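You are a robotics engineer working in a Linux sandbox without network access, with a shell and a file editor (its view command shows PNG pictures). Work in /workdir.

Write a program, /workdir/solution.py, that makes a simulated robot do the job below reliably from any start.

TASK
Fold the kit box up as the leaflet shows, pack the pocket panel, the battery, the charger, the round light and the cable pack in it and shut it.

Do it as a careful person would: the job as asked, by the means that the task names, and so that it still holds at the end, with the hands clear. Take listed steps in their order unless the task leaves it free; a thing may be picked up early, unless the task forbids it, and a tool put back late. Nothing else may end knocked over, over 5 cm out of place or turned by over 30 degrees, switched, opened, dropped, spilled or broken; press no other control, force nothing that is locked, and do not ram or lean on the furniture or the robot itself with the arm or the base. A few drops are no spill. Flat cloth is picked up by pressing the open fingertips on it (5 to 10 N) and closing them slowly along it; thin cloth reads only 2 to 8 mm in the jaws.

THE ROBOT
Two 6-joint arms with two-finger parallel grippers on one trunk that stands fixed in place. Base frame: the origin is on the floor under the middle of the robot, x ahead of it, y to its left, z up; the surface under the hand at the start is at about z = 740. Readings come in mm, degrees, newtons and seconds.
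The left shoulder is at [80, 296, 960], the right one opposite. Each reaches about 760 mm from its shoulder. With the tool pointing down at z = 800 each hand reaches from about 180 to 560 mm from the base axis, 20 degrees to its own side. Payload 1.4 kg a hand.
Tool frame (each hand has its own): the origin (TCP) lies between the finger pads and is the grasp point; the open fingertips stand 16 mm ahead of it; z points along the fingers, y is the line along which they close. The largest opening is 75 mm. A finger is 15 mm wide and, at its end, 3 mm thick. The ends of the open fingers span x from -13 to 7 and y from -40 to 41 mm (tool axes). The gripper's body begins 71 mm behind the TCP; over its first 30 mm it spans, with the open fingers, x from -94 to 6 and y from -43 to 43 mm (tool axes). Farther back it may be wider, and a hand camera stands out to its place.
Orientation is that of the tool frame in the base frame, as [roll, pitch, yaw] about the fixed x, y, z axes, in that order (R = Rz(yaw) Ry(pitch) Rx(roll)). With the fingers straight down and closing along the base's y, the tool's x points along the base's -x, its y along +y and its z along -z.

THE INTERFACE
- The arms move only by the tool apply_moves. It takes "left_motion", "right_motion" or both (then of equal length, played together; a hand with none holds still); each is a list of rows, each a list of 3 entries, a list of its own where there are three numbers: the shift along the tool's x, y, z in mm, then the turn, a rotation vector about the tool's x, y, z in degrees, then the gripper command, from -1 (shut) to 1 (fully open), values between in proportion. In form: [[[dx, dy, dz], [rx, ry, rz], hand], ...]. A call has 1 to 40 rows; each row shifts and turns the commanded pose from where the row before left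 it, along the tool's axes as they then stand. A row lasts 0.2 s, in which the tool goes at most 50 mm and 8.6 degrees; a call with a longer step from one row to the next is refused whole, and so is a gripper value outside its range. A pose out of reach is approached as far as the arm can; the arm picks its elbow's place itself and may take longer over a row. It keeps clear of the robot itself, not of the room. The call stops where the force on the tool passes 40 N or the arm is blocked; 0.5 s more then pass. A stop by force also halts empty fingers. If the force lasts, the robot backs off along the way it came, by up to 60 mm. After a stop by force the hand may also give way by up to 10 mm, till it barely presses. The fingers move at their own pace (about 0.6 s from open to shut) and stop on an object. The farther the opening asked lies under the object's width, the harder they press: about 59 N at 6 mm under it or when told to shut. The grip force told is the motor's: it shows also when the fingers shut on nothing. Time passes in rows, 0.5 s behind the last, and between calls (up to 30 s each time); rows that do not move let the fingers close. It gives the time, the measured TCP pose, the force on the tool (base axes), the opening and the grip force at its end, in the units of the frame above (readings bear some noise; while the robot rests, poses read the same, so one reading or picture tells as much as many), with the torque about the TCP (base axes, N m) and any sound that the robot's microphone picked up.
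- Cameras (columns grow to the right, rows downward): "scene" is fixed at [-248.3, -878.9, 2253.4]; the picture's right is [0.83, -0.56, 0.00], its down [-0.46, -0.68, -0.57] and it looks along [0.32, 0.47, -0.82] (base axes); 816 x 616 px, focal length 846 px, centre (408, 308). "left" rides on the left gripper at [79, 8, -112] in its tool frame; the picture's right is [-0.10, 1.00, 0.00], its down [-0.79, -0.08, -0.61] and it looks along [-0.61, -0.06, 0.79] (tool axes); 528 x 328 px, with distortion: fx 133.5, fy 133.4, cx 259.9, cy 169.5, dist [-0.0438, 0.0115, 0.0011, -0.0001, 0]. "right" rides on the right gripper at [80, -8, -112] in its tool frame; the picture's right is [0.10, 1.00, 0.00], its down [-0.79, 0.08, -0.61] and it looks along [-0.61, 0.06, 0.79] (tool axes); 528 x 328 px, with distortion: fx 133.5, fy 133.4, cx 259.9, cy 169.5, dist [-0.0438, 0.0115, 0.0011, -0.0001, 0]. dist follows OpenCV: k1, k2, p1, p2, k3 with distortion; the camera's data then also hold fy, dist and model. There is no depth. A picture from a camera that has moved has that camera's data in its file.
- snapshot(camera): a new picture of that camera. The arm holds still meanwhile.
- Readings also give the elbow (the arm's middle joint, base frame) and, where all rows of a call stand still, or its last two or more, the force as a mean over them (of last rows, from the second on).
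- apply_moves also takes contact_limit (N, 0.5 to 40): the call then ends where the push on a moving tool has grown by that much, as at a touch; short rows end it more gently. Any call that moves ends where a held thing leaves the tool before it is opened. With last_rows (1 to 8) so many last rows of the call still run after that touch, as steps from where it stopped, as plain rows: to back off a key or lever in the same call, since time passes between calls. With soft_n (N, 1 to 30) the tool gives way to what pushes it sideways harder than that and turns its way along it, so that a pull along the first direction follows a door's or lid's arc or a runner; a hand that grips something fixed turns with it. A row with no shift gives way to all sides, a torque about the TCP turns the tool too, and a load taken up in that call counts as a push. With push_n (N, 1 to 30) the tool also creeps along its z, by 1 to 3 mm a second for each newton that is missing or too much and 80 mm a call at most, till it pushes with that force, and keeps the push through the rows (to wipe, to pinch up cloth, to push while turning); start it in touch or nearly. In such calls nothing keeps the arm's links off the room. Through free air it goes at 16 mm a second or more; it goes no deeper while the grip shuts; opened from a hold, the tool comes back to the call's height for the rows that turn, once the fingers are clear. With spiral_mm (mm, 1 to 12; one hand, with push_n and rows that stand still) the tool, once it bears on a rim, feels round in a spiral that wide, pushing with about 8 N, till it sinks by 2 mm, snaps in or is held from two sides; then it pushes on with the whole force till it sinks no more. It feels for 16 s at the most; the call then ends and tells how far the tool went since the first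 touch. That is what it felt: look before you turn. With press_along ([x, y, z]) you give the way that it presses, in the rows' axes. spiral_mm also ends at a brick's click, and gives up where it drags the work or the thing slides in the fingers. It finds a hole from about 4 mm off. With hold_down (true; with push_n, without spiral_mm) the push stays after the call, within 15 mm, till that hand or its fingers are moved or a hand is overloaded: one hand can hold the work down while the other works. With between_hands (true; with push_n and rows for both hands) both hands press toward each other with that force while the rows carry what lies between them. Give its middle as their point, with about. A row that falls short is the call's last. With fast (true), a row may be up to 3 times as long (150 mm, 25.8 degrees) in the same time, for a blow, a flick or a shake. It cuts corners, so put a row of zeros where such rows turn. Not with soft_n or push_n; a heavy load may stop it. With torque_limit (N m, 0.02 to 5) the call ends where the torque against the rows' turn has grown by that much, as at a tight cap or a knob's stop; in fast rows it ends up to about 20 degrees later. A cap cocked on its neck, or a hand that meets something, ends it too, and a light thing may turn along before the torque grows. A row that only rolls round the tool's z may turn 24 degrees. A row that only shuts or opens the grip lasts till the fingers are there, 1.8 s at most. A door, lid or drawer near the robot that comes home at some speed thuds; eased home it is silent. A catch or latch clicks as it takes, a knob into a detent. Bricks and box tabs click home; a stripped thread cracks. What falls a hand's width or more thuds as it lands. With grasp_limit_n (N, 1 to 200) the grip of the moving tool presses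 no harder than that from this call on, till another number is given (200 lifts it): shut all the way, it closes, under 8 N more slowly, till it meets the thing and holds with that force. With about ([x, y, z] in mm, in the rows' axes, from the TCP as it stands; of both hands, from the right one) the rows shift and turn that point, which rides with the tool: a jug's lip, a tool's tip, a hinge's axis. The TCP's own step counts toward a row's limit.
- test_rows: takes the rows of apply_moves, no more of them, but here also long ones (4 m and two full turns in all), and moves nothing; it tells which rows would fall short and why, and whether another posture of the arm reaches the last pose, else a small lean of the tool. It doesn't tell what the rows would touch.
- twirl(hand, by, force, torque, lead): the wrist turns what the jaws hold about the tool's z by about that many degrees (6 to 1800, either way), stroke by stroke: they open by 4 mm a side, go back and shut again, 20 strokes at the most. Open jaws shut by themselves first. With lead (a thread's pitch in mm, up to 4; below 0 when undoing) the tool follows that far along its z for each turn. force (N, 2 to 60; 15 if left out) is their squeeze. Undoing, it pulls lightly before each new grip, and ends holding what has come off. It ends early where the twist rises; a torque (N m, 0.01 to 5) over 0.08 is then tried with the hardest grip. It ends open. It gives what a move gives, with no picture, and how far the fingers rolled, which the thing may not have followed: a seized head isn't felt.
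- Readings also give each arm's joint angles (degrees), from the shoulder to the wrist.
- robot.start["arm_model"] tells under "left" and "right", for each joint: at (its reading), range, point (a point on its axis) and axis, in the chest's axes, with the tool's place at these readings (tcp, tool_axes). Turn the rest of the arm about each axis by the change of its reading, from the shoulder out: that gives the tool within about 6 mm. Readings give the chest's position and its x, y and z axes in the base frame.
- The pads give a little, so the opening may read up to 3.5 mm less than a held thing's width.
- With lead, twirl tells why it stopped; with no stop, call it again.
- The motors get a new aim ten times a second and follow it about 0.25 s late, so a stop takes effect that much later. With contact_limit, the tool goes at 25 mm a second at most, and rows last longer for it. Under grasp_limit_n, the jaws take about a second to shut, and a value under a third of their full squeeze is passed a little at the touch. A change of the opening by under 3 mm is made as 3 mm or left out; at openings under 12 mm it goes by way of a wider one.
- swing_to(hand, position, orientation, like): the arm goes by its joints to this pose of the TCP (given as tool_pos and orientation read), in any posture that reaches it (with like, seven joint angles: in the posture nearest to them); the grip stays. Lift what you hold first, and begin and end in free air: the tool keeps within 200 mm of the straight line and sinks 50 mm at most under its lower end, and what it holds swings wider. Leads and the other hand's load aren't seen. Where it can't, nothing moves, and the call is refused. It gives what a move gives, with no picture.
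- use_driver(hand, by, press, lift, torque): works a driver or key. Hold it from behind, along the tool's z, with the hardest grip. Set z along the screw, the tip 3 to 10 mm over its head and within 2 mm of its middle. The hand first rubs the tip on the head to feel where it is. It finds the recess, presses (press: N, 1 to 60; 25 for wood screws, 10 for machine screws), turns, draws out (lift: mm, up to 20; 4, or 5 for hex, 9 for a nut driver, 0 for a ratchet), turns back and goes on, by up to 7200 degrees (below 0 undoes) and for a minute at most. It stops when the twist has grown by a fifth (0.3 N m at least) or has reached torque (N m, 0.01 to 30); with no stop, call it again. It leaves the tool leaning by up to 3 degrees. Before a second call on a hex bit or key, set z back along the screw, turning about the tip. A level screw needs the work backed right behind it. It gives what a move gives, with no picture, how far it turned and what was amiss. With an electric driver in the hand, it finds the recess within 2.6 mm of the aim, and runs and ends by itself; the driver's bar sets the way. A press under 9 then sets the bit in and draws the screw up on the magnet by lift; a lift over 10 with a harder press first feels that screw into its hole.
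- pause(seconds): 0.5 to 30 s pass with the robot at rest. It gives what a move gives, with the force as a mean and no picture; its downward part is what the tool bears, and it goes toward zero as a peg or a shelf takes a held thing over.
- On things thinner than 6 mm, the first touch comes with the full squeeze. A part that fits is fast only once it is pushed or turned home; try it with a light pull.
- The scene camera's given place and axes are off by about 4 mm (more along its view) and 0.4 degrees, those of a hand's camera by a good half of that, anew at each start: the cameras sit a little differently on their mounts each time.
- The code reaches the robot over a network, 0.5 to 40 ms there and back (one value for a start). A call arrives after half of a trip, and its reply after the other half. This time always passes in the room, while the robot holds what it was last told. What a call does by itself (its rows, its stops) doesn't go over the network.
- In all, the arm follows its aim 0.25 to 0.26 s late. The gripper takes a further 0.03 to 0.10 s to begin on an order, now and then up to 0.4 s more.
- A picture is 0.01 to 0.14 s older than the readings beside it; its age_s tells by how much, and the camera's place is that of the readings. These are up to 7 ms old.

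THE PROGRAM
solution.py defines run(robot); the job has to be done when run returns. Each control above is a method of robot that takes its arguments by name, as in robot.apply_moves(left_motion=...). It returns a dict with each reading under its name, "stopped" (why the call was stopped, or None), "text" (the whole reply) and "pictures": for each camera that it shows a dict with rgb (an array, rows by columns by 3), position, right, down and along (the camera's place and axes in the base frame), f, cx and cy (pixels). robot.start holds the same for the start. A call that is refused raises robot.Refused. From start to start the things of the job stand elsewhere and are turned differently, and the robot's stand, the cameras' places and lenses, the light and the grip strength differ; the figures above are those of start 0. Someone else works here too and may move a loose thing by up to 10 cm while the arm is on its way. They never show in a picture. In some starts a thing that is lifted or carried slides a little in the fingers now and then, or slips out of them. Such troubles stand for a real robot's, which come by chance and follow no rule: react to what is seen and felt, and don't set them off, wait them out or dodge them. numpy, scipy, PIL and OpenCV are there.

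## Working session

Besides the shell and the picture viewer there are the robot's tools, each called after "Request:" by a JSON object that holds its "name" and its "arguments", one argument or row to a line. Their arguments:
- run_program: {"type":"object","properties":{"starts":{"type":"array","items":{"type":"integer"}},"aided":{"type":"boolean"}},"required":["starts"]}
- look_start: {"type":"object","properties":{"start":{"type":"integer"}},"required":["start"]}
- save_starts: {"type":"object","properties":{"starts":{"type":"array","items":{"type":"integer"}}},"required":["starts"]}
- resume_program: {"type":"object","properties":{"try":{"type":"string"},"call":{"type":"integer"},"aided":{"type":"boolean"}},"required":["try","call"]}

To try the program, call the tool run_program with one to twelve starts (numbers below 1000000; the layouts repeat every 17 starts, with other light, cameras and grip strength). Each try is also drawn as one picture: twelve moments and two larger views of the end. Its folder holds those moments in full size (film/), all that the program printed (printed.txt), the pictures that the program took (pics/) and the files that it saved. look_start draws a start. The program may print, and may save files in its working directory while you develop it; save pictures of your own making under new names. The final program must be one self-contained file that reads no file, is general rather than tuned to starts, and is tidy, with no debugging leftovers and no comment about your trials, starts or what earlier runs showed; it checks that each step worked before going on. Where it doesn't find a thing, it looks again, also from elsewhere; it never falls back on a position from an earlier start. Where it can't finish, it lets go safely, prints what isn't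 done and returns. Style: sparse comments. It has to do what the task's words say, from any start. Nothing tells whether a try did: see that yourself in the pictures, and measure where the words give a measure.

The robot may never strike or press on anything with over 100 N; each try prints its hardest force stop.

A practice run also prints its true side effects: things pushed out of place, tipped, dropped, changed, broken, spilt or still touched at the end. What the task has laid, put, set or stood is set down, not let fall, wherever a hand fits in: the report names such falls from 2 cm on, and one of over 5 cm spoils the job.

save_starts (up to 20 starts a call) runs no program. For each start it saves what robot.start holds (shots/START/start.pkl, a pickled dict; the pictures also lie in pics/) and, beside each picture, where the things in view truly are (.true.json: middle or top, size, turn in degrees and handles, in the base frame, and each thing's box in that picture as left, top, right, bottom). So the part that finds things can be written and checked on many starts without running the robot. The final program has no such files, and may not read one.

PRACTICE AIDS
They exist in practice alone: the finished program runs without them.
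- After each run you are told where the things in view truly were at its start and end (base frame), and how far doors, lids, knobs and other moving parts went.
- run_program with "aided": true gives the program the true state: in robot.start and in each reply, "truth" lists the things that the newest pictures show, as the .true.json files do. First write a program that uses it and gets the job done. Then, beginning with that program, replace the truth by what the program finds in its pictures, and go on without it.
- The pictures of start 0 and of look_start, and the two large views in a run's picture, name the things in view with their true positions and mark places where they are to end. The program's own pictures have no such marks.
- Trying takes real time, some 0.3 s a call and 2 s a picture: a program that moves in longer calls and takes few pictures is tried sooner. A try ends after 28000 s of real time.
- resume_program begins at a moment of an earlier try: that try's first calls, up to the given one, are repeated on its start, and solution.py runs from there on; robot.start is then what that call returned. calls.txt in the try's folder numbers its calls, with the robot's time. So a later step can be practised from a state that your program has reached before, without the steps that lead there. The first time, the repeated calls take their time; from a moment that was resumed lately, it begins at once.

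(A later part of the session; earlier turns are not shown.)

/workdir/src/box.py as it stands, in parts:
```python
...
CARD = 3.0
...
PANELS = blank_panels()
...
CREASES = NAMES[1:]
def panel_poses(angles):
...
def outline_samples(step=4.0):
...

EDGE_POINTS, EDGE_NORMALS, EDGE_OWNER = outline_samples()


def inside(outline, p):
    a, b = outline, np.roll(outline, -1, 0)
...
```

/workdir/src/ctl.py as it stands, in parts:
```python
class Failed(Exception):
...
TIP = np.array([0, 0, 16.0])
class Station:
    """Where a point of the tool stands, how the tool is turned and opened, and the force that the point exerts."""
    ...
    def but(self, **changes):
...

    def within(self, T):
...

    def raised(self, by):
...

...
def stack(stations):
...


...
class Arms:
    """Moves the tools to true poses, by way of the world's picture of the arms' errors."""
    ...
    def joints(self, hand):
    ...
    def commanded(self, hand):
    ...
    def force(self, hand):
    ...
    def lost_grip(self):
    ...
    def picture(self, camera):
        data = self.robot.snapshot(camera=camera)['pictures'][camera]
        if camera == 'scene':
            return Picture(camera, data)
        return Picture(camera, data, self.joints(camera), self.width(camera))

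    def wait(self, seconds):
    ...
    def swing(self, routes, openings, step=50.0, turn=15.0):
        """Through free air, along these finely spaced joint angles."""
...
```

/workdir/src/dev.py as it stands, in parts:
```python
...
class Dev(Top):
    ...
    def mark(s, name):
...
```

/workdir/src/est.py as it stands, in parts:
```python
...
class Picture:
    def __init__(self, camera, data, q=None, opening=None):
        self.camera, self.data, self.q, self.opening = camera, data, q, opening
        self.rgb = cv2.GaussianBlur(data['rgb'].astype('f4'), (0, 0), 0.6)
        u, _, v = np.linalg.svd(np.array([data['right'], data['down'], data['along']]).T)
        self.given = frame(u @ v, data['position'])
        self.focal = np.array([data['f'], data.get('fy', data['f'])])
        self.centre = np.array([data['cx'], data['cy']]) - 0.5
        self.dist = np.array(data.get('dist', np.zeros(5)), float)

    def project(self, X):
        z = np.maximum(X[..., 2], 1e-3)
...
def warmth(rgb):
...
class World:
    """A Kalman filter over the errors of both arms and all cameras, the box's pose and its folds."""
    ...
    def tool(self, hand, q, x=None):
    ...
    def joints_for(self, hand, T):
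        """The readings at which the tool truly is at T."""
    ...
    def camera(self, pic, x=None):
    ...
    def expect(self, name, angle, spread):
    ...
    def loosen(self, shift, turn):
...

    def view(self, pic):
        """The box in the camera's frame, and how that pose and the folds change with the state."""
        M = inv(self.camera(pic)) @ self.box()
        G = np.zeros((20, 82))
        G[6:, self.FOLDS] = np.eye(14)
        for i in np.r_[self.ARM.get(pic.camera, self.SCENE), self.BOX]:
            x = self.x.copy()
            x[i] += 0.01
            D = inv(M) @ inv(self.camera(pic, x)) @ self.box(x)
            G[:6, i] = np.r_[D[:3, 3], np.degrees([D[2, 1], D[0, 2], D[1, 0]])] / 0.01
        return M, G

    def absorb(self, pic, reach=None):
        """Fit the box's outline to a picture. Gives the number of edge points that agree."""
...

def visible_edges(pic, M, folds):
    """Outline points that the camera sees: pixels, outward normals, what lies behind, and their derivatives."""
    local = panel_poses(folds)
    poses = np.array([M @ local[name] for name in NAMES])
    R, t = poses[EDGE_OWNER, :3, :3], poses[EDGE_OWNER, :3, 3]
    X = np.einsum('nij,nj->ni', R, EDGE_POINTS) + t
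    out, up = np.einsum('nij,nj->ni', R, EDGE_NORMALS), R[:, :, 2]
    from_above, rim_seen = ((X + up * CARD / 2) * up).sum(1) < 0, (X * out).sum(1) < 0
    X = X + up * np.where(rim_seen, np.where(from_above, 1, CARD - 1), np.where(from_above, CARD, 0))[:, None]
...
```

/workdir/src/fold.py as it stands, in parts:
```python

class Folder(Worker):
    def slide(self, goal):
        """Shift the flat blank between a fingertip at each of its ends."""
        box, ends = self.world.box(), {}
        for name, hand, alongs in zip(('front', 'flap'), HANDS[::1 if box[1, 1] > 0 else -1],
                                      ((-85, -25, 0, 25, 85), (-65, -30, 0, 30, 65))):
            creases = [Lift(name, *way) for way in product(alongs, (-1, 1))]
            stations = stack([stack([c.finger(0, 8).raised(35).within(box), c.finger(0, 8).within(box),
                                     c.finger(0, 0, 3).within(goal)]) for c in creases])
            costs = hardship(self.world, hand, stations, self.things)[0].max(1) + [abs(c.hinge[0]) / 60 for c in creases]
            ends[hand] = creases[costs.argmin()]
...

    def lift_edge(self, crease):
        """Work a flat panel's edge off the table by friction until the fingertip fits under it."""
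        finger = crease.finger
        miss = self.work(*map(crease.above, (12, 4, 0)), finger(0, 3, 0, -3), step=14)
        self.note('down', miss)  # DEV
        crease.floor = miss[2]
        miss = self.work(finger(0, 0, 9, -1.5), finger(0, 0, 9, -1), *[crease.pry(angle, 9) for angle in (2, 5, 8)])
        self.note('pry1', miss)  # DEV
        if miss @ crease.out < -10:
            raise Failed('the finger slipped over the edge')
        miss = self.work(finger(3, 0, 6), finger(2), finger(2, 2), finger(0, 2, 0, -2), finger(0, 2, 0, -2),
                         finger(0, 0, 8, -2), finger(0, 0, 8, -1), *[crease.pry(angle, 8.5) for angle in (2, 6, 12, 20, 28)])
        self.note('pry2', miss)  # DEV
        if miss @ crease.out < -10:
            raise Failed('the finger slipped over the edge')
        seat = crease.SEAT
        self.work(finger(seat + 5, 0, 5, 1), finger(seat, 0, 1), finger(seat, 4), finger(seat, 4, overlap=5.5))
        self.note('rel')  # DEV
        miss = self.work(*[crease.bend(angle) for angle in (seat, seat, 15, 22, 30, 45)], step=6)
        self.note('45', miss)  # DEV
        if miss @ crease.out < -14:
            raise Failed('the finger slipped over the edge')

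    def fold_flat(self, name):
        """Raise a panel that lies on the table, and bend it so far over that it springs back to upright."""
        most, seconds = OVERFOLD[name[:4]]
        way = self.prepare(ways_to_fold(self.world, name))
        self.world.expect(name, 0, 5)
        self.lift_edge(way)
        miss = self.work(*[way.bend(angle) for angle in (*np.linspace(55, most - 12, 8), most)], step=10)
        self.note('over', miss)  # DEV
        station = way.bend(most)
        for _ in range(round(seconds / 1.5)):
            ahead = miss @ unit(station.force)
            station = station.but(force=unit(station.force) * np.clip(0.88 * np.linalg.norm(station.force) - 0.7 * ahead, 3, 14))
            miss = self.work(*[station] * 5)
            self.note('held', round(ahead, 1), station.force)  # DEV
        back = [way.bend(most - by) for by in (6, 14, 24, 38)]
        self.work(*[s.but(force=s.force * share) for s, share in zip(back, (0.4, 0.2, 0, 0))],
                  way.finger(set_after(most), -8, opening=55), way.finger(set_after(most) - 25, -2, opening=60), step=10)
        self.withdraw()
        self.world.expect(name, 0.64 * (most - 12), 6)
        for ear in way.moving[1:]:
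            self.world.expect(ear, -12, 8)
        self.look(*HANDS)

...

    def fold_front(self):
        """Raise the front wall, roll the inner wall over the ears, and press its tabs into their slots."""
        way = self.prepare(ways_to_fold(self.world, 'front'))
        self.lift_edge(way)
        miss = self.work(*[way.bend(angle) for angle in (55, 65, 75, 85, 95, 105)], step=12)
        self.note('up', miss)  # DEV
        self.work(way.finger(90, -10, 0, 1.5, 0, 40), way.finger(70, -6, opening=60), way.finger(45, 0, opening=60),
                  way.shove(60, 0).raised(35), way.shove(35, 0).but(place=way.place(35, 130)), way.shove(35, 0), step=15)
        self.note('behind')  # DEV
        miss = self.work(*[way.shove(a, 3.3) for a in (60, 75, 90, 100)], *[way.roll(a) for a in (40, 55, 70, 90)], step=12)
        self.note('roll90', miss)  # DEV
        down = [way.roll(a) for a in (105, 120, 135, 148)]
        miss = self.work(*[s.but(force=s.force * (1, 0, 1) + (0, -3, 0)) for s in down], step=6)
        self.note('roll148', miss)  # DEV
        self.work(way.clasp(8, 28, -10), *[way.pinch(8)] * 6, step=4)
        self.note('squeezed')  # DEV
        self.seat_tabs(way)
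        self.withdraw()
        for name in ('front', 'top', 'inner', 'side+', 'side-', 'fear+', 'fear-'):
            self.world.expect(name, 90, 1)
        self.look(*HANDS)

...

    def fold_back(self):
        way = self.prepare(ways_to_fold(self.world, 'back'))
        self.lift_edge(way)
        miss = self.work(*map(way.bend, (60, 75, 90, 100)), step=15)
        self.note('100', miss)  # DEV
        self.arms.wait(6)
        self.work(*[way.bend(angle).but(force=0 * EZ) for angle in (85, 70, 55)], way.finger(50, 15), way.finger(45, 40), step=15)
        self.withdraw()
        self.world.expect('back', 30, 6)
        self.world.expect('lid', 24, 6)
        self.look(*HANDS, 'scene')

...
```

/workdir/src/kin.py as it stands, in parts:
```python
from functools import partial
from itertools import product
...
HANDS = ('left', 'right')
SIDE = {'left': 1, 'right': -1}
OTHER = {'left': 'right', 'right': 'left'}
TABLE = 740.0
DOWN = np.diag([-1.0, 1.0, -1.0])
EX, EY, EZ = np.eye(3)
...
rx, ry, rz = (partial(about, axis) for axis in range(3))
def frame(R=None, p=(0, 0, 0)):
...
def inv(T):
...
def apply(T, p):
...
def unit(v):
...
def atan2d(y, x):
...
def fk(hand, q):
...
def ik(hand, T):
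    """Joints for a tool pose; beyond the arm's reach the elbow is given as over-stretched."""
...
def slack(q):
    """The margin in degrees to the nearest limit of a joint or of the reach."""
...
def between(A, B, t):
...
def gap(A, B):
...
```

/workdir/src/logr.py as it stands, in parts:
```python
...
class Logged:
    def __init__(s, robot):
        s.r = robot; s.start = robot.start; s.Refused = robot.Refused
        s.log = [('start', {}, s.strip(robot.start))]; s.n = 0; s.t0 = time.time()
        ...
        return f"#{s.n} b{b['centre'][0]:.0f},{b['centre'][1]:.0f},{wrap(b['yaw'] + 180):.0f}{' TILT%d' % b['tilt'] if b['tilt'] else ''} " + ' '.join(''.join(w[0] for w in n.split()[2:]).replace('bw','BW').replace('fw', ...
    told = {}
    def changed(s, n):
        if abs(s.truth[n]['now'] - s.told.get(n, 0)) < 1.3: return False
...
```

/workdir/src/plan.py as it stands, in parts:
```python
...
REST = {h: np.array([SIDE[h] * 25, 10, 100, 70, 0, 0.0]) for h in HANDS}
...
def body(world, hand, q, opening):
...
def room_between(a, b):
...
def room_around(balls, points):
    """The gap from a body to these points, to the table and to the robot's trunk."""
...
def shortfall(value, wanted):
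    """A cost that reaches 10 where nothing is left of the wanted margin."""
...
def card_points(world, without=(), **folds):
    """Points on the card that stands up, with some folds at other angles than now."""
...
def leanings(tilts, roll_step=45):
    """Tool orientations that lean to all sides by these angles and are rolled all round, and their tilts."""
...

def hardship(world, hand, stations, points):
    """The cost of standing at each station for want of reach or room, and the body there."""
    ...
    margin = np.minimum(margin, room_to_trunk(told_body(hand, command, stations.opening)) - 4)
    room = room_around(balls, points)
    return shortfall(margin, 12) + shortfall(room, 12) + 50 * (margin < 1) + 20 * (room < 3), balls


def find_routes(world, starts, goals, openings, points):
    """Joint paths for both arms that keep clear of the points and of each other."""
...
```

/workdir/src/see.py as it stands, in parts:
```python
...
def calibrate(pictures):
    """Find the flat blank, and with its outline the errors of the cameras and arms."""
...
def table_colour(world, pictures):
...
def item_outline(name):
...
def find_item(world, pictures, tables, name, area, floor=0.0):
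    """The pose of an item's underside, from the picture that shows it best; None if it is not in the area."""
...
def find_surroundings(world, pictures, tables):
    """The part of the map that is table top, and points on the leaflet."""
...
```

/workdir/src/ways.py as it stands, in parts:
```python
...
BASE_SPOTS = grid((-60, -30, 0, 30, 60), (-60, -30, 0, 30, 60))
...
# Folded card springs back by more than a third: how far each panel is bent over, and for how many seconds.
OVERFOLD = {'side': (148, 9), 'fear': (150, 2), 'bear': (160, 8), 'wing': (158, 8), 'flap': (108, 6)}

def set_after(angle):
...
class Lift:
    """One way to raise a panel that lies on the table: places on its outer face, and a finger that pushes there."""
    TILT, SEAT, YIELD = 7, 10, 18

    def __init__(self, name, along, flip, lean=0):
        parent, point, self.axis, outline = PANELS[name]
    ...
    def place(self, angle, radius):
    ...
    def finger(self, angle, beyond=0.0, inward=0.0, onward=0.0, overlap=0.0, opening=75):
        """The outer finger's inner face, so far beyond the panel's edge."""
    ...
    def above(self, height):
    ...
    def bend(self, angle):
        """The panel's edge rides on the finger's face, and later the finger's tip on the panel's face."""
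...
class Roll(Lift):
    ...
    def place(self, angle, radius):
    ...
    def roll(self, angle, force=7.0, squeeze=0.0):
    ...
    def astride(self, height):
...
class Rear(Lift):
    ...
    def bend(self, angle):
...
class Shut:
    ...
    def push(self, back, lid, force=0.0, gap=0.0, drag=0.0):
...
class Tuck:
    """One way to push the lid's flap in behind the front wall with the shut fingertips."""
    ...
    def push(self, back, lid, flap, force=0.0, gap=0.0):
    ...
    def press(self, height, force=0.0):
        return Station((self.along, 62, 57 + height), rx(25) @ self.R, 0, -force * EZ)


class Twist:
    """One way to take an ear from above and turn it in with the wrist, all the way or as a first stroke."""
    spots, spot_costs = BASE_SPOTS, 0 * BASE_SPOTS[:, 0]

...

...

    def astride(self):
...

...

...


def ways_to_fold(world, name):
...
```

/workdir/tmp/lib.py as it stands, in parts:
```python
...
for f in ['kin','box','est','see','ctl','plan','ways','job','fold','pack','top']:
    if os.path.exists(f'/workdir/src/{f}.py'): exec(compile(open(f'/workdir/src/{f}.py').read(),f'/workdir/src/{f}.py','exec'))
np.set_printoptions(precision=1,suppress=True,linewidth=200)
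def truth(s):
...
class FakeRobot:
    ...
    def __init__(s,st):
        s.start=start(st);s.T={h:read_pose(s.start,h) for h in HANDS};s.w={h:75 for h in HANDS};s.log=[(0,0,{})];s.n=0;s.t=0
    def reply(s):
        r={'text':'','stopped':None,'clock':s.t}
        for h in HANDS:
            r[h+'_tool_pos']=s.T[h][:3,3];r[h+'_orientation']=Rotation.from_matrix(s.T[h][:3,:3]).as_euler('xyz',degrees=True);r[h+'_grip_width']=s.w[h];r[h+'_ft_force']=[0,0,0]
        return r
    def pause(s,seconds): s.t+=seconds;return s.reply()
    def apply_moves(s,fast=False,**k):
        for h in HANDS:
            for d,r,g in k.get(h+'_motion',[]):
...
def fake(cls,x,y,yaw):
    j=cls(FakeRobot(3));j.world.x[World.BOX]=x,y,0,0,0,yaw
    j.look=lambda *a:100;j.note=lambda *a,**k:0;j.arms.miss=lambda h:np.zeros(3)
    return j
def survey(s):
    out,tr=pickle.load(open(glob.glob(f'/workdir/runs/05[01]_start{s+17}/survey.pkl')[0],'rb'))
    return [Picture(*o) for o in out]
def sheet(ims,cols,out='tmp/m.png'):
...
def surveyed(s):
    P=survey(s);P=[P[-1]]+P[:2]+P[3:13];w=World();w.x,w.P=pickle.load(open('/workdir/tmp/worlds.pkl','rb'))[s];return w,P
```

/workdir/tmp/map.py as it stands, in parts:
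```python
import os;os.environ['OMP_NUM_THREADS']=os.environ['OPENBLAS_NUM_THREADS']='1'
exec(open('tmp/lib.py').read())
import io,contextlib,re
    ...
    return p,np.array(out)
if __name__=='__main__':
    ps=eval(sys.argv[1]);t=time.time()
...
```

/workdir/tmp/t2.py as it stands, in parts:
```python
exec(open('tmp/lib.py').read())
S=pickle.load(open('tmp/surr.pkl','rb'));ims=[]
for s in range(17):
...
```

```bash
cd /workdir && cp -r src tmp/src_049 && python3 - <<'E'
import re
def sub(f,a,b,n=1):
    s=open(f'/workdir/src/{f}.py').read();assert a in s,(f,a);open(f'/workdir/src/{f}.py','w').write(s.replace(a,b))
sub('kin','from functools','from copy import deepcopy\nfrom functools')
sub('est',"""        self.dist = np.array(data.get('dist', np.zeros(5)), float)
""","""        self.dist = np.array(data.get('dist', np.zeros(5)), float)
        self.card_or_table = (warmth(self.rgb) > 0.17).astype('f4') - (warmth(self.rgb) < -0.05)
""")
sub('est',"def __init__(self, camera, data, q=None, opening=None):\n        self.camera, self.data, self.q, self.opening = camera, data, q, opening","def __init__(self, camera, data, q=None):\n        self.camera, self.q = camera, q")
sub('ctl',"""        if camera == 'scene':
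            return Picture(camera, data)
        return Picture(camera, data, self.joints(camera), self.width(camera))
""","""        return Picture(camera, data, self.joints(camera) if camera in HANDS else None)
""")
sub('est',"""    def view(self, pic):
""","""    def regain(self, pictures, unsure=()):
        \"\"\"Where the box's silhouette is far off the pictures, search for its pose and for these folds anew.\"\"\"
        views = [(pic, inv(self.camera(pic))) for pic in pictures]

        def score(x):
            return sum(coverage(pic, camera @ self.box(x), x[self.FOLDS]) for pic, camera in views)

        def best_of(moves, margin):
            trials = [self.x + move for move in moves]
            scores = list(map(score, trials))
            if max(scores) <= score(self.x) + margin:
                return False
            self.x = trials[np.argmax(scores)]
            return True

        shifts = np.eye(82)[self.BOX][[0, 1, 5]] * [[1], [1], [0.3]]
        shifts = np.vstack([shifts, -shifts])
        if best_of(np.vstack([15 * shifts, 40 * shifts]), 0.04 * abs(score(self.x)) + 100):
            for size in (20, 10, 5, 2):
                while best_of(size * shifts, 5):
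                    pass
            print('REGAIN pose', self.x[self.BOX])  # DEV
            self.loosen(8, 2.5)
        for name in unsure:
            turns = np.outer(np.arange(0, 121, 5) - self.fold(name), np.eye(82)[self.FOLDS][CREASES.index(name)])
            if best_of(turns[abs(turns.sum(1)) > 12], 0.008 * abs(score(self.x)) + 50):
                print('REGAIN', name, round(self.fold(name)))  # DEV
                self.expect(name, self.fold(name), 8)

    def view(self, pic):
""")
sub('est',"""def visible_edges(""","""def coverage(pic, M, folds):
    \"\"\"How many more pixels of card than of table lie within the box's silhouette.\"\"\"
    mask = np.zeros(pic.rgb.shape[:2], 'u1')
    for name, T in panel_poses(folds).items():
        X = apply(M @ T, RIMS[name])
        if (X[:, 2] > 5).any():
            cv2.fillPoly(mask, [pic.project(X[X[:, 2] > 5]).round().astype('i4')], 1)
    return pic.card_or_table[mask > 0].sum()


def visible_edges(""")
sub('box',"""EDGE_POINTS, EDGE_NORMALS, EDGE_OWNER = outline_samples()
""","""EDGE_POINTS, EDGE_NORMALS, EDGE_OWNER = outline_samples()
RIMS = {name: np.insert(np.vstack(np.linspace(outline, np.roll(outline, -1, 0), 10, False, axis=1)), 2, CARD / 2, 1)
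        for name, (*_, outline) in PANELS.items()}
""")
s=open('/workdir/src/plan.py').read()
a=s.index('def find_routes')
s=s[:a]+'''def detours(hand, a, b):
    """Corners of joint paths from a to b: straight, lifted, and by way of places all over the table."""
    def lifted(q, by):
        higher = ik(hand, frame(None, np.outer(np.linspace(0, by, 4), EZ)) @ fk(hand, q))
        return higher[max(np.flatnonzero(slack(higher) > 3), default=0)]

    yaw, reach, height = np.mgrid[-75:76:15, 250:501:80, 90:291:100].reshape(3, -1)
    places = rz(yaw)[..., 0] * reach[:, None] + np.outer(TABLE + height, EZ) + (60, 300 * SIDE[hand], 0)
    vias = ik(hand, frame(rz(yaw) @ ry((height - 70) / 7) @ DOWN, places))
    vias = np.vstack([vias[slack(vias) > 3], REST[hand]])
    vias[:, 5] = (a[5] + b[5]) / 2
    ends = [(lifted(a, by), lifted(b, by)) for by in (0, 80)]
    return [(a, c, *via, d, b) for c, d in ends for via in [[], *vias[:, None]]]


def route_options(world, hand, start, goal, opening, points, load):
    """The best few paths of one arm, each with the arm's body along it, its cost and its length."""
    paths, lengths = [], []
    for corners in detours(hand, start, goal):
        way = np.r_[0, np.cumsum(abs(np.diff(corners, axis=0) * (2, 2, 2, 1, 1, 1)).max(1) + 1e-3)]
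        paths.append(interp1d(way, corners, axis=0)(np.linspace(0, way[-1], ROUTE_STEPS)))
        lengths.append(way[-1] / 300)
    q, length = np.array(paths), np.array(lengths)
    balls = body(world, hand, q, opening)
    room, cost = room_around(balls, points), 0
    if load is not None:
        T = world.tool(hand, q)
        carried = load @ np.swapaxes(T[..., :3, :3], -1, -2) + T[..., None, :3, 3]
        height = carried[..., 2].min(-1) - TABLE
        room = np.min([room, height, cKDTree(points).query(carried)[0].min(-1) - 5], 0)
        cost = height.max(1) / 150
    cost += shortfall(room, 25).mean(1) * length * 3 + shortfall(room, 10).max(1)
    order = np.argsort(cost + length)
    aside = order[np.argsort(-SIDE[hand] * balls[order, ROUTE_STEPS // 2, 0, 1] / 100 + (cost + length)[order])]
    return [(q[i], balls[i], cost[i], length[i]) for i in {*order[:3], *aside[:2]}]


def find_routes(world, starts, goals, openings, points, loads):
    """Joint paths for both arms that keep clear of the points and of each other."""
    options = [route_options(world, h, starts[h], goals.get(h, starts[h]), openings[h], points, loads.get(h)) for h in HANDS]
    steps = np.arange(ROUTE_STEPS)
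    early, late = np.r_[steps, 0 * steps + steps[-1]], np.r_[0 * steps, steps]
    plans = []
    for (qa, a, cost_a, length_a), (qb, b, cost_b, length_b) in product(*options):
        for i, j in ((steps, steps), (early, late), (late, early)):
            length = max(length_a, length_b) + min(length_a, length_b) * (0.3 if i is j else 1)
            plans.append((cost_a + cost_b + length + shortfall(room_between(a[i], b[j]).min(), 35), qa[i], qb[j]))
    cost, *routes = min(plans, key=lambda plan: plan[0])
    if cost > 6: print('route cost', round(cost, 1))  # DEV
    return {h: q for h, q in zip(HANDS, routes) if h in goals or np.ptp(q, axis=0).max() > 1}
'''
s=s.replace("for h in HANDS}\n\n\ndef told_body","for h in HANDS}\nROUTE_STEPS = 32\n\n\ndef told_body")
open('/workdir/src/plan.py','w').write(s)
E
sed -i 's/return \[Picture(\*o) for o in out\]/return [Picture(*o[:3]) for o in out]/' tmp/lib.py
cat > src/job.py <<'E'


HOLD_FORCE = 24.0
HOLD_TURNS, HOLD_TILTS = leanings((0, 15, 30, 42))
# Joints of the left arm for looking around; the right arm's are mirrored.
VIEWS = [(-25, 10, 100, 70, 0, 0), (-25, 5, 125, 30, 0, 0), (-20, 15, 115, 45, 15, -50), (5, 10, 110, 60, -20, -70),
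         (0, 10, 110, 55, 15, 60), (25, 10, 100, 55, 0, 0)]
ASIDE = (72, 0, 100, 70, 0, -80)


def mirrored(q):
    return {'left': np.array(q, float), 'right': np.multiply(q, (-1.0, 1, 1, 1, -1, -1))}


def item_points(name):
    corners = item_outline(name)
    rim = np.vstack(np.linspace(corners, np.roll(corners, 1, 0), 32 // len(corners), False))
    return np.vstack([rim * scale + EZ * ITEMS[name][2] * level for scale, level in ((1, 0.1), (1, 1), (0.5, 1))])


class Worker:
    """Keeps track of what is on the table; one hand works on the box while the other holds it down."""

    def __init__(self, robot):
        self.world = World()
        self.arms = Arms(robot, self.world)
        self.leaflet, self.items, self.table_colours = np.zeros((0, 3)), {}, {}
        self.table_top = self.table_edge = self.hand = self.hold = None

    def things(self):
        return np.vstack([self.leaflet] + [apply(T, item_points(name)) for name, T in self.items.items()])

    def obstacles(self, without=(), **folds):
        return np.vstack([self.things(), card_points(self.world, without, **folds)])

    def travel(self, goals, load=None):
        """Take the hands through free air to stations or joint angles. load: points that ride with the working hand."""
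        arms = self.arms
        stations = {h: goal for h, goal in goals.items() if isinstance(goal, Station)}
        ends = {**goals, **{h: self.world.joints_for(h, s.pose()) for h, s in stations.items()}}
        openings = {**arms.opening, **{h: s.opening for h, s in stations.items()}}
        if min(slack(q) for q in ends.values()) < -1:
            raise Failed('a place is out of reach')
        widths = {**openings, **({} if load is None else {self.hand: arms.width(self.hand)})}
        routes = find_routes(self.world, {h: arms.commanded(h) for h in HANDS}, ends, widths, self.obstacles(), {self.hand: load})
        if not arms.swing(routes, openings, 50 if load is None else 30):
            raise Failed('an arm was held up on its way')

    def move(self, paths, step=12.0, **options):
        if not self.arms.move(paths, step, **options):
            raise Failed('a hand was held up')

    def look_around(self):
        pictures = []
        for view in VIEWS:
            self.travel(mirrored(view))
            pictures += map(self.arms.picture, HANDS)
        self.travel(mirrored(ASIDE))
        return [self.arms.picture('scene')] + pictures

    def survey(self):
        for _ in range(3):
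            pictures = self.look_around()
            world = calibrate(pictures)
            if not world:
                continue
            self.table_colours = {c: table_colour(world, [p for p in pictures if p.camera == c]) for c in (*HANDS, 'scene')}
            self.table_top, leaflet = find_surroundings(world, pictures, self.table_colours)
            if leaflet is not None:
                self.world = self.arms.world = world
                self.leaflet, self.table_edge = leaflet, MAP[self.table_top][:, 0].min()
                return self.find_items(pictures, ITEMS)
        raise Failed('the flat box or the leaflet is not to be seen')

    def find_items(self, pictures, names):
        for name in names:
            pose = find_item(self.world, pictures, self.table_colours, name, self.table_top)
            if pose is not None:
                self.items[name] = pose

    def look(self, unsure=(), cameras=HANDS):
        """Bring the box's pose and folds up to date. Gives how far the box lies from where it was thought to."""
        before, pictures = self.world.box(), list(map(self.arms.picture, cameras))
        self.world.regain(pictures, unsure)
        counts = [self.world.absorb(pic) for pic in pictures]
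        self.note('look', counts, est=True)  # DEV
        shift, turn = gap(before, self.world.box())
        return shift + 3 * turn

    def choose(self, name):
        """The cost of the best plan for a fold, its hand and way, and a station that holds the box down meanwhile."""
        ways = ways_to_fold(self.world, name)
        box, spots = self.world.box(), ways[0].spots
        stations = stack([stack(way.sketch()) for way in ways]).within(box)
        holds = Station(spots[:, None, None] + np.outer((0, 70), EZ), HOLD_TURNS[:, None], 0,
                        np.outer((-HOLD_FORCE, 0), EZ)).within(box)
        unborne = 50 * (holds.place[..., 0, 0] < self.table_edge + 15) * (name != 'lid')
        standing, best = self.obstacles(ways[0].moving), (np.inf,)
        swept = np.unique(np.vstack([self.obstacles(ways[0].held, **folds) for folds in [{}] + ways[0].swept()]), axis=0)
        for hand in HANDS:
            costs, balls = hardship(self.world, hand, stations, standing)
            costs = costs.max(1) + [way.cost for way in ways]
            if costs.min() > min(best[0], 50):
                continue
            held, hold_balls = hardship(self.world, OTHER[hand], holds, swept)
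            held = held.max(-1) + np.square(HOLD_TILTS / 40) + unborne
            for i in np.argsort(costs)[:10]:
                least = costs[i] + held + ways[i].spot_costs[:, None]
                for spot, turn in zip(*np.unravel_index(np.argsort(least, None)[:1500], least.shape)):
                    if least[spot, turn] > best[0] - 0.2:
                        break
                    total = least[spot, turn] + 2 * shortfall(room_between(hold_balls[spot, turn, :, None], balls[i]).min(), 45)
                    if total < best[0]:
                        best = total, hand, ways[i], Station(spots[spot], HOLD_TURNS[turn], 0)
                        ways[i].more = np.array([costs[i], held[spot, turn], HOLD_TILTS[turn], *spots[spot, :2]])  # DEV
        return best

    def prepare(self, plan):
        """Bring one hand to the start of its way and hold the box down with the other."""
        cost, self.hand, way, hold = plan
        print('PLAN', way.name, self.hand, way.tag, 'cost', round(cost, 1), way.more)  # DEV
        holder, box = OTHER[self.hand], self.world.box()
        self.travel({self.hand: way.sketch()[0].within(box), holder: hold.raised(70).within(box)})
        if self.look() > 15:
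            raise Failed('the box has moved')
        hold = hold.within(self.world.box())
        self.move({holder: [hold.raised(12), hold.raised(4), hold, hold.but(force=-8 * EZ)]}, step=25)
        self.hold = hold.but(place=hold.place + self.arms.miss(holder))
        self.note('hold', self.arms.miss(holder))  # DEV
        if abs(self.arms.miss(holder)[2]) > 9:
            raise Failed('the holding hand does not bear on the card')
        return way

    def work(self, *stations, step=8.0, hold_force=HOLD_FORCE, **options):
        """Pass stations given in the box's frame. Gives how far off the last one the tool ends."""
        box = self.world.box()
        paths = {self.hand: [s.within(box) for s in stations]}
        if self.hold:
            paths[OTHER[self.hand]] = [self.hold.but(force=(*-0.8 * s.force[:2], -hold_force)) for s in paths[self.hand]]
        for _ in range(5):
            if self.arms.move(paths, step, **options):
                return self.arms.miss(self.hand) @ box[:3, :3]
            if not self.arms.lost_grip():
                break
            # Card that gives way between the fingers reads as a lost grip.
            paths = {hand: path[-1:] for hand, path in paths.items()}
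        raise Failed('a hand was held up')

    def withdraw(self, height=75):
        """Ease off and lift both hands clear of the walls."""
        paths = {}
        for hand in HANDS:
            aim = self.arms.aim(hand)
            rise = max(TABLE + height - aim.place[2], 0)
            while rise > 0 and slack(self.world.joints_for(hand, aim.raised(rise).pose())) < 0:
                rise = max(rise - 5, 0)
            paths[hand] = [aim.raised(0), aim.raised(rise / 8), aim.raised(rise)]
        self.hold = None
        self.world.loosen(3, 1)
        self.move(paths, step=25)

    def let_go(self):
        """After a mishap: stop pressing where the hands now stand, loosen their grip and lift them."""
        for _ in range(3):
            paths = {}
            for hand in HANDS:
                T, width = self.arms.pose(hand), self.arms.width(hand)
                grips = width > self.arms.opening[hand] + 1
                paths[hand] = [Station(apply(T, TIP), T[:3, :3], min(width + 20 * grips, 75))] * 3
            try:
                self.move(paths, grasp_limit_n=200)
                return self.withdraw(85)
            except Failed:
                self.arms.wait(0.5)
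E
python3 - <<'E'
def sub(f,a,b,n=1):
    s=open(f'/workdir/src/{f}.py').read();assert a in s,(f,a);open(f'/workdir/src/{f}.py','w').write(s.replace(a,b))
sub('ways',"    TILT, SEAT, YIELD = 7, 10, 18\n","    TILT, SEAT, YIELD = 7, 10, 18\n    held = ()\n")
sub('ways',"spots, spot_costs = BASE_SPOTS, 0 * BASE_SPOTS[:, 0]","spots, spot_costs, held = BASE_SPOTS, 0 * BASE_SPOTS[:, 0], ()")
sub('ways',"'flap': (108, 6)","'flap': (112, 6)")
s=open('/workdir/src/fold.py').read()
a=s.index('    def slide(');b=s.index('    def lift_edge')
s=s[:a]+'''    def end_holds(self, goal):
        """For each hand the best place for a fingertip at an end of the blank, and what they cost."""
        box, ends, total = self.world.box(), {}, 0
        for name, hand, alongs in zip(('front', 'flap'), HANDS[::1 if box[1, 1] > 0 else -1],
                                      ((-85, -25, 0, 25, 85), (-65, -30, 0, 30, 65))):
            ways = [Lift(name, *way) for way in product(alongs, (-1, 1), (0, -12, 12))]
            for way in ways if self.world.fold(name) > 45 else ():
                way.length = CARD / 2
            stations = stack([stack([way.finger(0, 8).raised(rise).within(T) for T in (box, goal) for rise in (0, 60)]
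                                    + [way.finger(0, 0, 3).within(T) for T in (box, goal)]) for way in ways])
            costs = hardship(self.world, hand, stations, self.things())[0] + shortfall(stations.place[..., 0] - self.table_edge, 20)
            costs = costs.max(1) + [abs(way.hinge[0]) / 60 + way.cost for way in ways]
            if self.world.fold('side+') + self.world.fold('side-') > 45:
                costs += [8 * (abs(way.hinge[0]) > 70) for way in ways]
            ends[hand], total = ways[costs.argmin()], total + costs.min()
        return total, ends

    def slide(self, goal):
        """Shift the blank between a fingertip at each of its ends."""
        def move(poses, step, *fingers, rise=0):
            self.move({hand: [way.finger(0, *f).within(frame(None, rise * EZ) @ T) for T in poses for f in fingers]
                       for hand, way in ends.items()}, step)

        _, ends = self.end_holds(goal)
        self.travel({hand: way.finger(0, 10).raised(70).within(self.world.box()) for hand, way in ends.items()})
        if self.look() > 15:
            raise Failed('the box has moved')
        box = self.world.box()
        move([box], 14, (7,), rise=5)
        move([box], 3, (7,), (7, 0, -3))
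        for hand, way in ends.items():
            way.floor = self.arms.miss(hand)[2] + 0.7
        self.note('ends', [(c.tag, float(round(c.floor, 1))) for c in ends.values()])  # DEV
        move([box], 3, (0,), (0, 3))
        move([between(box, goal, t) for t in np.linspace(0, 1, 5)], 10, (0, 3))
        self.note('slid', *[self.arms.miss(h) for h in HANDS])  # DEV
        self.move({hand: [way.finger(0, beyond).raised(rise).within(goal) for beyond, rise in ((0, 1), (7, 6), (10, 70))]
                   for hand, way in ends.items()})
        self.world.x[World.BOX][[0, 1, 5]] = *goal[:2, 3], atan2d(goal[1, 0], goal[0, 0])
        self.world.loosen(10, 2)
        self.look(cameras=(*HANDS, 'scene'))

    def free_places(self):
        """Poses to which the box can be slid without meeting anything, and where the table bears it."""
        box, things = self.world.box(), cKDTree(self.things())
        facing = np.sign(box[1, 1])
        x, y, yaw = np.mgrid[250:461:14, -70:211:28, -32:33:8].reshape(3, -1)
        poses = frame(rz(yaw + 90 - 90 * facing), np.c_[x, facing * y, 0 * x + TABLE])
        rim = np.vstack([apply(T, RIMS[name]) for name, T in panel_poses(self.world.x[World.FOLDS]).items()])

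        def room(T):
            points = apply(T, rim)
            return min(things.query(points, distance_upper_bound=20)[0].min(), (points[rim[:, 2] > 40, 0] - 162).min(initial=20))

        least = min(room(box) - 1, 6)
        return [T for T in poses if apply(T, [(0, 0, 0), (0, -230, 0)])[:, 0].min() > self.table_edge + 85
                and room(T) > 12 and all(room(between(box, T, t)) > least for t in (0.15, 0.35, 0.55, 0.8))]

    def better_place(self, stages):
        """The pose of the box in which the hands get furthest with the folds of these stages; None if there is none."""
        world, poses = deepcopy(self.world), self.free_places()
        merit = np.array([-np.dot(gap(world.box(), T), (0.02, 0.1)) for T in poses])
        alive = np.arange(len(poses))
        for stage in stages:
            worst = np.zeros(len(alive))
            for name in stage if len(alive) else ():
                ways = [way for way in ways_to_fold(world, name) if way.cost < 3]
                stations = stack([stack(way.sketch()) for way in ways])
                stations = stack([stations.within(poses[i]) for i in alive])
                costs = [hardship(world, hand, stations, self.things())[0].max(2) + [way.cost for way in ways] for hand in HANDS]
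                costs = np.min(costs, (0, 2))
                merit[alive] += np.maximum(2 * AWKWARD - costs, 0)
                worst = np.maximum(worst, costs)
            for name in stage:
                world.expect(name, 90, 1)
            alive = alive[worst < 1.5 * AWKWARD]
            alive = alive[np.argsort(-merit[alive])[:80]]
        for i in np.argsort(-merit)[:40]:
            if merit[i] > 0 and gap(self.world.box(), poses[i])[0] > 8 and self.end_holds(poses[i])[0] < 25:
                print('PLACE', len(poses), poses[i][:2, 3], round(atan2d(poses[i][1, 0], poses[i][0, 0])), 'merit', round(merit[i]))  # DEV
                return poses[i]
        return None

'''+s[b:]
s=s.replace("\n\nclass Folder(Worker):","\n\nAWKWARD = 8.0\n\n\nclass Folder(Worker):")
a=s.index('    def fold_flat(');b=s.index('    def fold_front')
s=s[:a]+'''    def fold_flat(self, way):
        """Raise a panel, and bend it so far over that it springs back to upright."""
        (most, seconds), now = OVERFOLD[way.name[:4]], self.world.fold(way.name)
        if now < 20:
            self.lift_edge(way)
        else:
            self.work(way.above(8), way.bend(now - 12).but(force=0 * EZ), step=12)
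        miss = self.work(*[way.bend(angle) for angle in (*np.linspace(max(55, now + 10), most - 12, 8), most)], step=10)
        self.note('over', miss)  # DEV
        station = way.bend(most)
        for _ in range(round(seconds / 1.5)):
            ahead = miss @ unit(station.force)
            station = station.but(force=unit(station.force) * np.clip(0.88 * np.linalg.norm(station.force) - 0.7 * ahead, 3, 14))
            miss = self.work(*[station] * 5)
            self.note('held', round(ahead, 1), station.force)  # DEV
        back = [way.bend(most - by) for by in (6, 14, 24, 38)]
        self.work(*[s.but(force=s.force * share) for s, share in zip(back, (0.4, 0.2, 0, 0))],
                  way.finger(set_after(most), -8, opening=55), way.finger(set_after(most) - 25, -2, opening=60), step=10)
        self.world.expect(way.name, set_after(most) + 2, 6)
        for ear in way.moving[1:]:
            self.world.expect(ear, -12, 8)

    def fold_ear(self, way):
        rest = set_after(way.last)
        self.work(way.astride().raised(20), way.astride(), step=12, hold_force=12)
        miss = self.work(*[way.grip(way.first, 0)] * 3, *[way.grip(a, 0) for a in np.linspace(way.first, way.last, 8)],
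                         step=20, hold_force=14)
        self.note('ear', miss)  # DEV
        self.arms.wait(OVERFOLD[way.name[:4]][1] if way.last > 120 else 4)
        self.work(*[way.grip(a, 0) for a in np.linspace(way.last, rest, 4)[1:]], *[way.grip(rest, 36)] * 3, step=20, hold_force=12)
        self.world.expect(way.name, rest, 5)

'''+s[b:]
s=s.replace("def fold_front(self):","def fold_front(self, way):").replace("        way = self.prepare(ways_to_fold(self.world, 'front'))\n","")
s=s.replace("""        self.withdraw()
        for name in ('front', 'top', 'inner', 'side+', 'side-', 'fear+', 'fear-'):
            self.world.expect(name, 90, 1)
        self.look(*HANDS)
""","""        for name in ('front', 'top', 'inner', 'side+', 'side-', 'fear+', 'fear-'):
            self.world.expect(name, 90, 1)
""")
a=s.index('    def fold_back(')
s=s[:a]+'''    def fold_back(self, way):
        """Bring the back wall upright; left alone, it sinks back half-way with the lid."""
        self.lift_edge(way)
        miss = self.work(*map(way.bend, (60, 75, 90, 100)), step=15)
        self.note('100', miss)  # DEV
        self.arms.wait(6)
        self.work(*[way.bend(angle).but(force=0 * EZ) for angle in (85, 70, 55)], way.finger(50, 15), way.finger(45, 40), step=15)
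        self.world.expect('back', 37, 5)
        self.world.expect('lid', 10, 5)

    def fold_lid(self, way):
        """Push the lid over till its wings are between the walls, tuck its flap in and press it level."""
        pusher, tucker, box = self.hand, OTHER[self.hand], self.world.box()
        tucks = [Tuck(*tuck) for tuck in product((-30, 0, 30), (-1, 1), (0, -15, 15, -30, 30))]
        costs = hardship(self.world, tucker, stack([stack(tuck.sketch()) for tuck in tucks]).within(box), self.leaflet)[0]
        tuck = tucks[np.argmin(costs.max(1) + [tuck.cost for tuck in tucks])]
        rising = [way.push(way.back + t * (90 - way.back), way.lid + t * 5, t * 4.5) for t in np.linspace(0, 1, 5)]
        miss = self.work(*rising, way.push(90, max(30, way.lid), 4.5), way.push(90, 50, 4), way.push(90, 50, 4, drag=-2), hold_force=18)
        self.note('50', miss)  # DEV
        up, self.hold = self.hold.raised(8), None
        self.move({tucker: [up.raised(-8), up, up.but(place=up.place + 50 * box[:3, 1])]})
        self.move({tucker: [tuck.push(90, 66, 60, gap=45).within(box)]}, 25)
        self.work(way.push(90, 66, 3.5))
        self.world.expect('back', 89, 2)
        self.world.expect('lid', 63, 5)
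        self.world.loosen(4, 1)
        self.look(['lid'])
        lid, flap, box = self.world.fold('lid'), self.world.fold('flap'), self.world.box()
        self.move({tucker: [tuck.push(90, lid, flap, gap=12).within(box), tuck.push(90, lid, flap, 0.5).within(box)]}, 8)
        steps = ((89, 68, 80, 2.5, 3.5), (89, 68, 97, 4, 3.5), (88, 69, 113, 5.5, 3.5), (88, 74, 113, 5.5, 4),
                 (88, 79, 113, 5.5, 5), (88, 80, 95, 1, 4))
        self.move({tucker: [tuck.push(*step[:4]).within(box) for step in steps],
                   pusher: [way.push(90, lid, push, drag=force / 3).within(box) for _, lid, _, force, push in steps]}, 4)
        self.note('tucked', self.arms.miss(tucker), self.arms.miss(pusher))  # DEV
        free = tuck.push(88, 80, 90, gap=14)
        self.move({tucker: [free.within(box), free.raised(35).within(box)],
                   pusher: [way.push(90, 80).within(box), way.push(90, 78, gap=30).within(box)]})
        self.move({tucker: [s.within(box) for s in (tuck.press(45), tuck.press(25, 1), tuck.press(0, 2))]}, 8)
        self.note('pressed', self.arms.miss(tucker))  # DEV
        self.move({tucker: [tuck.press(45).within(box)]})
        for name, angle, spread in (('back', 88, 2), ('lid', 92, 4), ('flap', 88, 3)):
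            self.world.expect(name, angle, spread)
'''
open('/workdir/src/fold.py','w').write(s)
sub('ways',"""        return Station((self.along, 62, 57 + height), rx(25) @ self.R, 0, -force * EZ)
""","""        return Station((self.along, 62, 57 + height), rx(25) @ self.R, 0, -force * EZ)

    def sketch(self):
        return [self.push(90, 66, 60, gap=45), self.push(88, 68, 113, 5), self.push(88, 79, 113, 5), self.press(45), self.press(0, 5)]
""")
E
cat > src/pack.py <<'E'


# x, y and the direction of its width for each item in the box, with room for the fingers between them.
SLOTS = {'pocket panel': (-26, -50, 90), 'battery': (50, 30, 0), 'charger': (-51, 24, 0),
         'round light': (57, -36, 90), 'cable pack': (0, 22, 0)}
SQUEEZE = 30.0


def grips(name):
    """Stations in the item's frame that take it, each with the item's width there and a cost."""
    width, length, _ = ITEMS[name]
    turns = range(0, 360, 30 if width == length else 90 if length < 62 else 180)
    return [(Station((0, 0, 4.5 + abs(lean) / 8), rz(turn + 90) @ ry(lean) @ DOWN, 75),
             length if turn % 180 else width, abs(lean) / 8 + (turn % 180 > 0) * (length - width) / 15)
            for turn in turns for lean in (0, -12, 12, -24, 24)]


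class Packer(Folder):
    def slot(self, name, turn=0):
        x, y, yaw = SLOTS[name]
        return self.world.box() @ frame(rz(yaw + turn), (x, y, CARD))

    def lies_inside(self, name):
        """Clear of where the lid's wings and flap come down."""
        if name not in self.items:
            return False
        x, y, _ = apply(inv(self.world.box()) @ self.items[name], item_outline(name)).T
        return abs(x).max() < 89 and y.min() > -92 and y.max() < 74

    def sight(self, hand, name, near, reach, floor=None):
        """Where this hand's camera shows an item within reach of a place, or None."""
        if floor is None:
            floor = CARD * (abs(apply(inv(self.world.box()), near)[:2]).max() < 100)
        area = self.table_top & (np.linalg.norm((MAP - near)[..., :2], axis=-1) < reach)
        pose = find_item(self.world, [self.arms.picture(hand)], self.table_colours, name, area, floor)
        self.note('sight', None if pose is None else np.r_[pose[:3, 3], atan2d(pose[1, 0], pose[0, 0])], self.arms.robot.item(name))  # DEV
        return pose

    def seek(self, name):
        self.items.pop(name, None)
        self.find_items(self.look_around(), [name])
        if name not in self.items:
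            raise Failed(f'the {name} is not to be seen')

    def choose_grip(self, name, pose):
        """The cost of the best way to pack an item, its hand, its grip and width, and the turn in the slot."""
        stations, widths, costs = zip(*grips(name))
        turns = range(0, 360, 30 if ITEMS[name][0] == ITEMS[name][1] else 180)
        taking = stack([stack([s, s.raised(50)]) for s in stations]).within(pose)
        leaving = stack([stack([s.but(opening=width + 4).raised(by) for by in (0, 30, 70)]) for s, width in zip(stations, widths)])
        leaving, plans = stack([leaving.within(self.slot(name, turn)) for turn in turns]), []
        for hand in HANDS:
            left = hardship(self.world, hand, leaving, np.vstack([self.leaflet, card_points(self.world)]), spare=9)[0].max(2)
            total = hardship(self.world, hand, taking, self.obstacles(), spare=6)[0].max(1) + costs + left
            turn, i = np.unravel_index(total.argmin(), total.shape)
            plans.append((total.min(), hand, stations[i], widths[i], turns[turn]))
        return min(plans, key=lambda plan: plan[0])

    def draw_nearer(self, name, pose):
        """Drag an item under the shut fingertips to where it can be taken."""
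        points, (turns, tilts) = self.obstacles(), leanings((0, 15, 25, 35, 45))
        tree, hand, plans = cKDTree(points), HANDS[int(pose[1, 3] < 0)], []
        touch = Station(apply(pose, ITEMS[name][2] * EZ), turns, 0)
        for heading, far in product(range(0, 360, 30), (40, 80, 120)):
            shift = rz(heading) @ EX * far
            trail = apply(pose, item_points(name)) + np.linspace(0.3 * shift, shift, 6)[:, None]
            if tree.query(trail)[0].min() > 8 and trail[..., 0].min() > self.table_edge + 10:
                costs = np.max([hardship(self.world, hand, touch.but(place=touch.place + by), points)[0]
                                for by in (30 * EZ, 0, shift)], 0) + tilts / 20
                later = self.choose_grip(name, frame(None, 0.85 * shift) @ pose)[0]
                plans.append((costs.min() + min(later, 30 + later / 100) + far / 100, turns[costs.argmin()], shift))
        cost, R, shift = min(plans, key=lambda plan: plan[0], default=(np.inf, None, None))
        print('DRAG', hand, round(cost, 1), shift)  # DEV
        if cost > 60:
            raise Failed(f'the {name} is out of reach')
        self.hand, touch = hand, touch.but(R=R)
        self.travel({hand: touch.raised(30), OTHER[hand]: REST[OTHER[hand]]})
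        seen = self.sight(hand, name, pose[:3, 3], 40)
        touch = touch.but(place=apply(pose if seen is None else seen, ITEMS[name][2] * EZ))
        self.move({hand: [touch.raised(6), touch, touch.but(force=-4 * EZ)]}, 8)
        touch = touch.but(place=touch.place + self.arms.miss(hand), force=2.5 * unit(shift) - 5 * EZ)
        self.note('touch', self.arms.miss(hand))  # DEV
        end = touch.but(place=touch.place + shift)
        self.move({hand: [touch, end, end.raised(0), end.raised(45)]}, 8)
        self.items[name] = frame(None, shift) @ pose

    def take(self, name):
        """Pick an item up. Gives the grip and the turn in the slot, or None if it has to be looked at anew."""
        pose = self.items.pop(name)
        cost, self.hand, grip, width, turn = self.choose_grip(name, pose)
        print('GRIP', name, self.hand, round(cost, 1), width, grip.place[2])  # DEV
        if cost > 25:
            return self.draw_nearer(name, pose)
        hand, planned = self.hand, grip.within(pose)
        self.travel({hand: planned.raised(50), OTHER[hand]: REST[OTHER[hand]]})
        seen = self.sight(hand, name, pose[:3, 3], 140)
        if seen is None:
            return None
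        like = np.arange(0, 360, 1 if ITEMS[name][0] == ITEMS[name][1] else 180)
        seen = min(seen @ frame(rz(like)), key=lambda T: gap(T, pose)[1])
        if np.max(np.divide(gap(seen, pose), (20, 12))) > 1:
            self.items[name] = seen
            return None
        around = grip.within(seen)
        self.move({hand: [around.raised(40), around.raised(20), around, around]}, 10)
        self.note('around', self.arms.miss(hand))  # DEV
        if self.arms.miss(hand)[2] > 7:
            raise Failed(f'a finger came down on the {name}')
        shut = around.but(opening=0)
        self.move({hand: [shut] * 6 + [shut.raised(8), shut.raised(35)]}, grasp_limit_n=SQUEEZE)
        self.note('lifted', self.arms.miss(hand))  # DEV
        if self.arms.width(hand) < 10:
            raise Failed(f'the {name} is not in the hand')
        return grip, turn

    def stow(self, name, grip, turn):
        hand, grip = self.hand, grip.but(opening=0)
        self.travel({hand: grip.raised(70).within(self.slot(name, turn))}, apply(inv(grip.pose()), item_points(name)))
        self.world.loosen(1, 0.3)
        if self.look() > 15:
            return self.stow(name, grip, turn)
        held = self.arms.pose(hand) @ inv(grip.pose())
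        seen = self.sight(hand, name, held[:3, 3], 50, held[2, 3] - TABLE)
        if seen is not None:
            along = unit(np.cross(grip.R[:, 1], EZ))
            slid = np.clip(apply(inv(held), seen[:3, 3]) @ along, -30, 30)
            print('slid', round(slid, 1))  # DEV
            grip = grip.but(place=grip.place - along * slid * (abs(slid) > 3))
        down = grip.within(self.slot(name, turn))
        self.move({hand: [down.raised(66), down.raised(24)]}, 14)
        miss = self.arms.miss(hand)
        down = down.but(place=down.place - np.clip(miss, -5, 5))
        self.move({hand: [down.raised(22), down.raised(4), down, down.but(force=-3 * EZ)]}, 6)
        self.note('down', miss, self.arms.miss(hand))  # DEV
        down = down.raised(max(self.arms.miss(hand)[2] - 1, 0)).but(opening=self.arms.width(hand) + 8)
        self.move({hand: [down] * 5 + [down.raised(20), down.raised(70), *[down.raised(70).but(opening=75)] * 2]}, grasp_limit_n=200)
        seen = self.sight(hand, name, down.place, 60)
        if seen is not None:
            self.items[name] = seen

    def pack(self, name):
        for _ in range(10):
            try:
                if name not in self.items:
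                    self.seek(name)
                if self.lies_inside(name) and gap(self.items[name], self.slot(name))[0] < 14:
                    return
                held = self.take(name)
                if held:
                    self.stow(name, *held)
            except Failed as trouble:
                print(f'Packing the {name}: {trouble}.')
                self.let_go()
        if not self.lies_inside(name):
            raise Failed(f'the {name} could not be packed')
E
cat > src/top.py <<'E'


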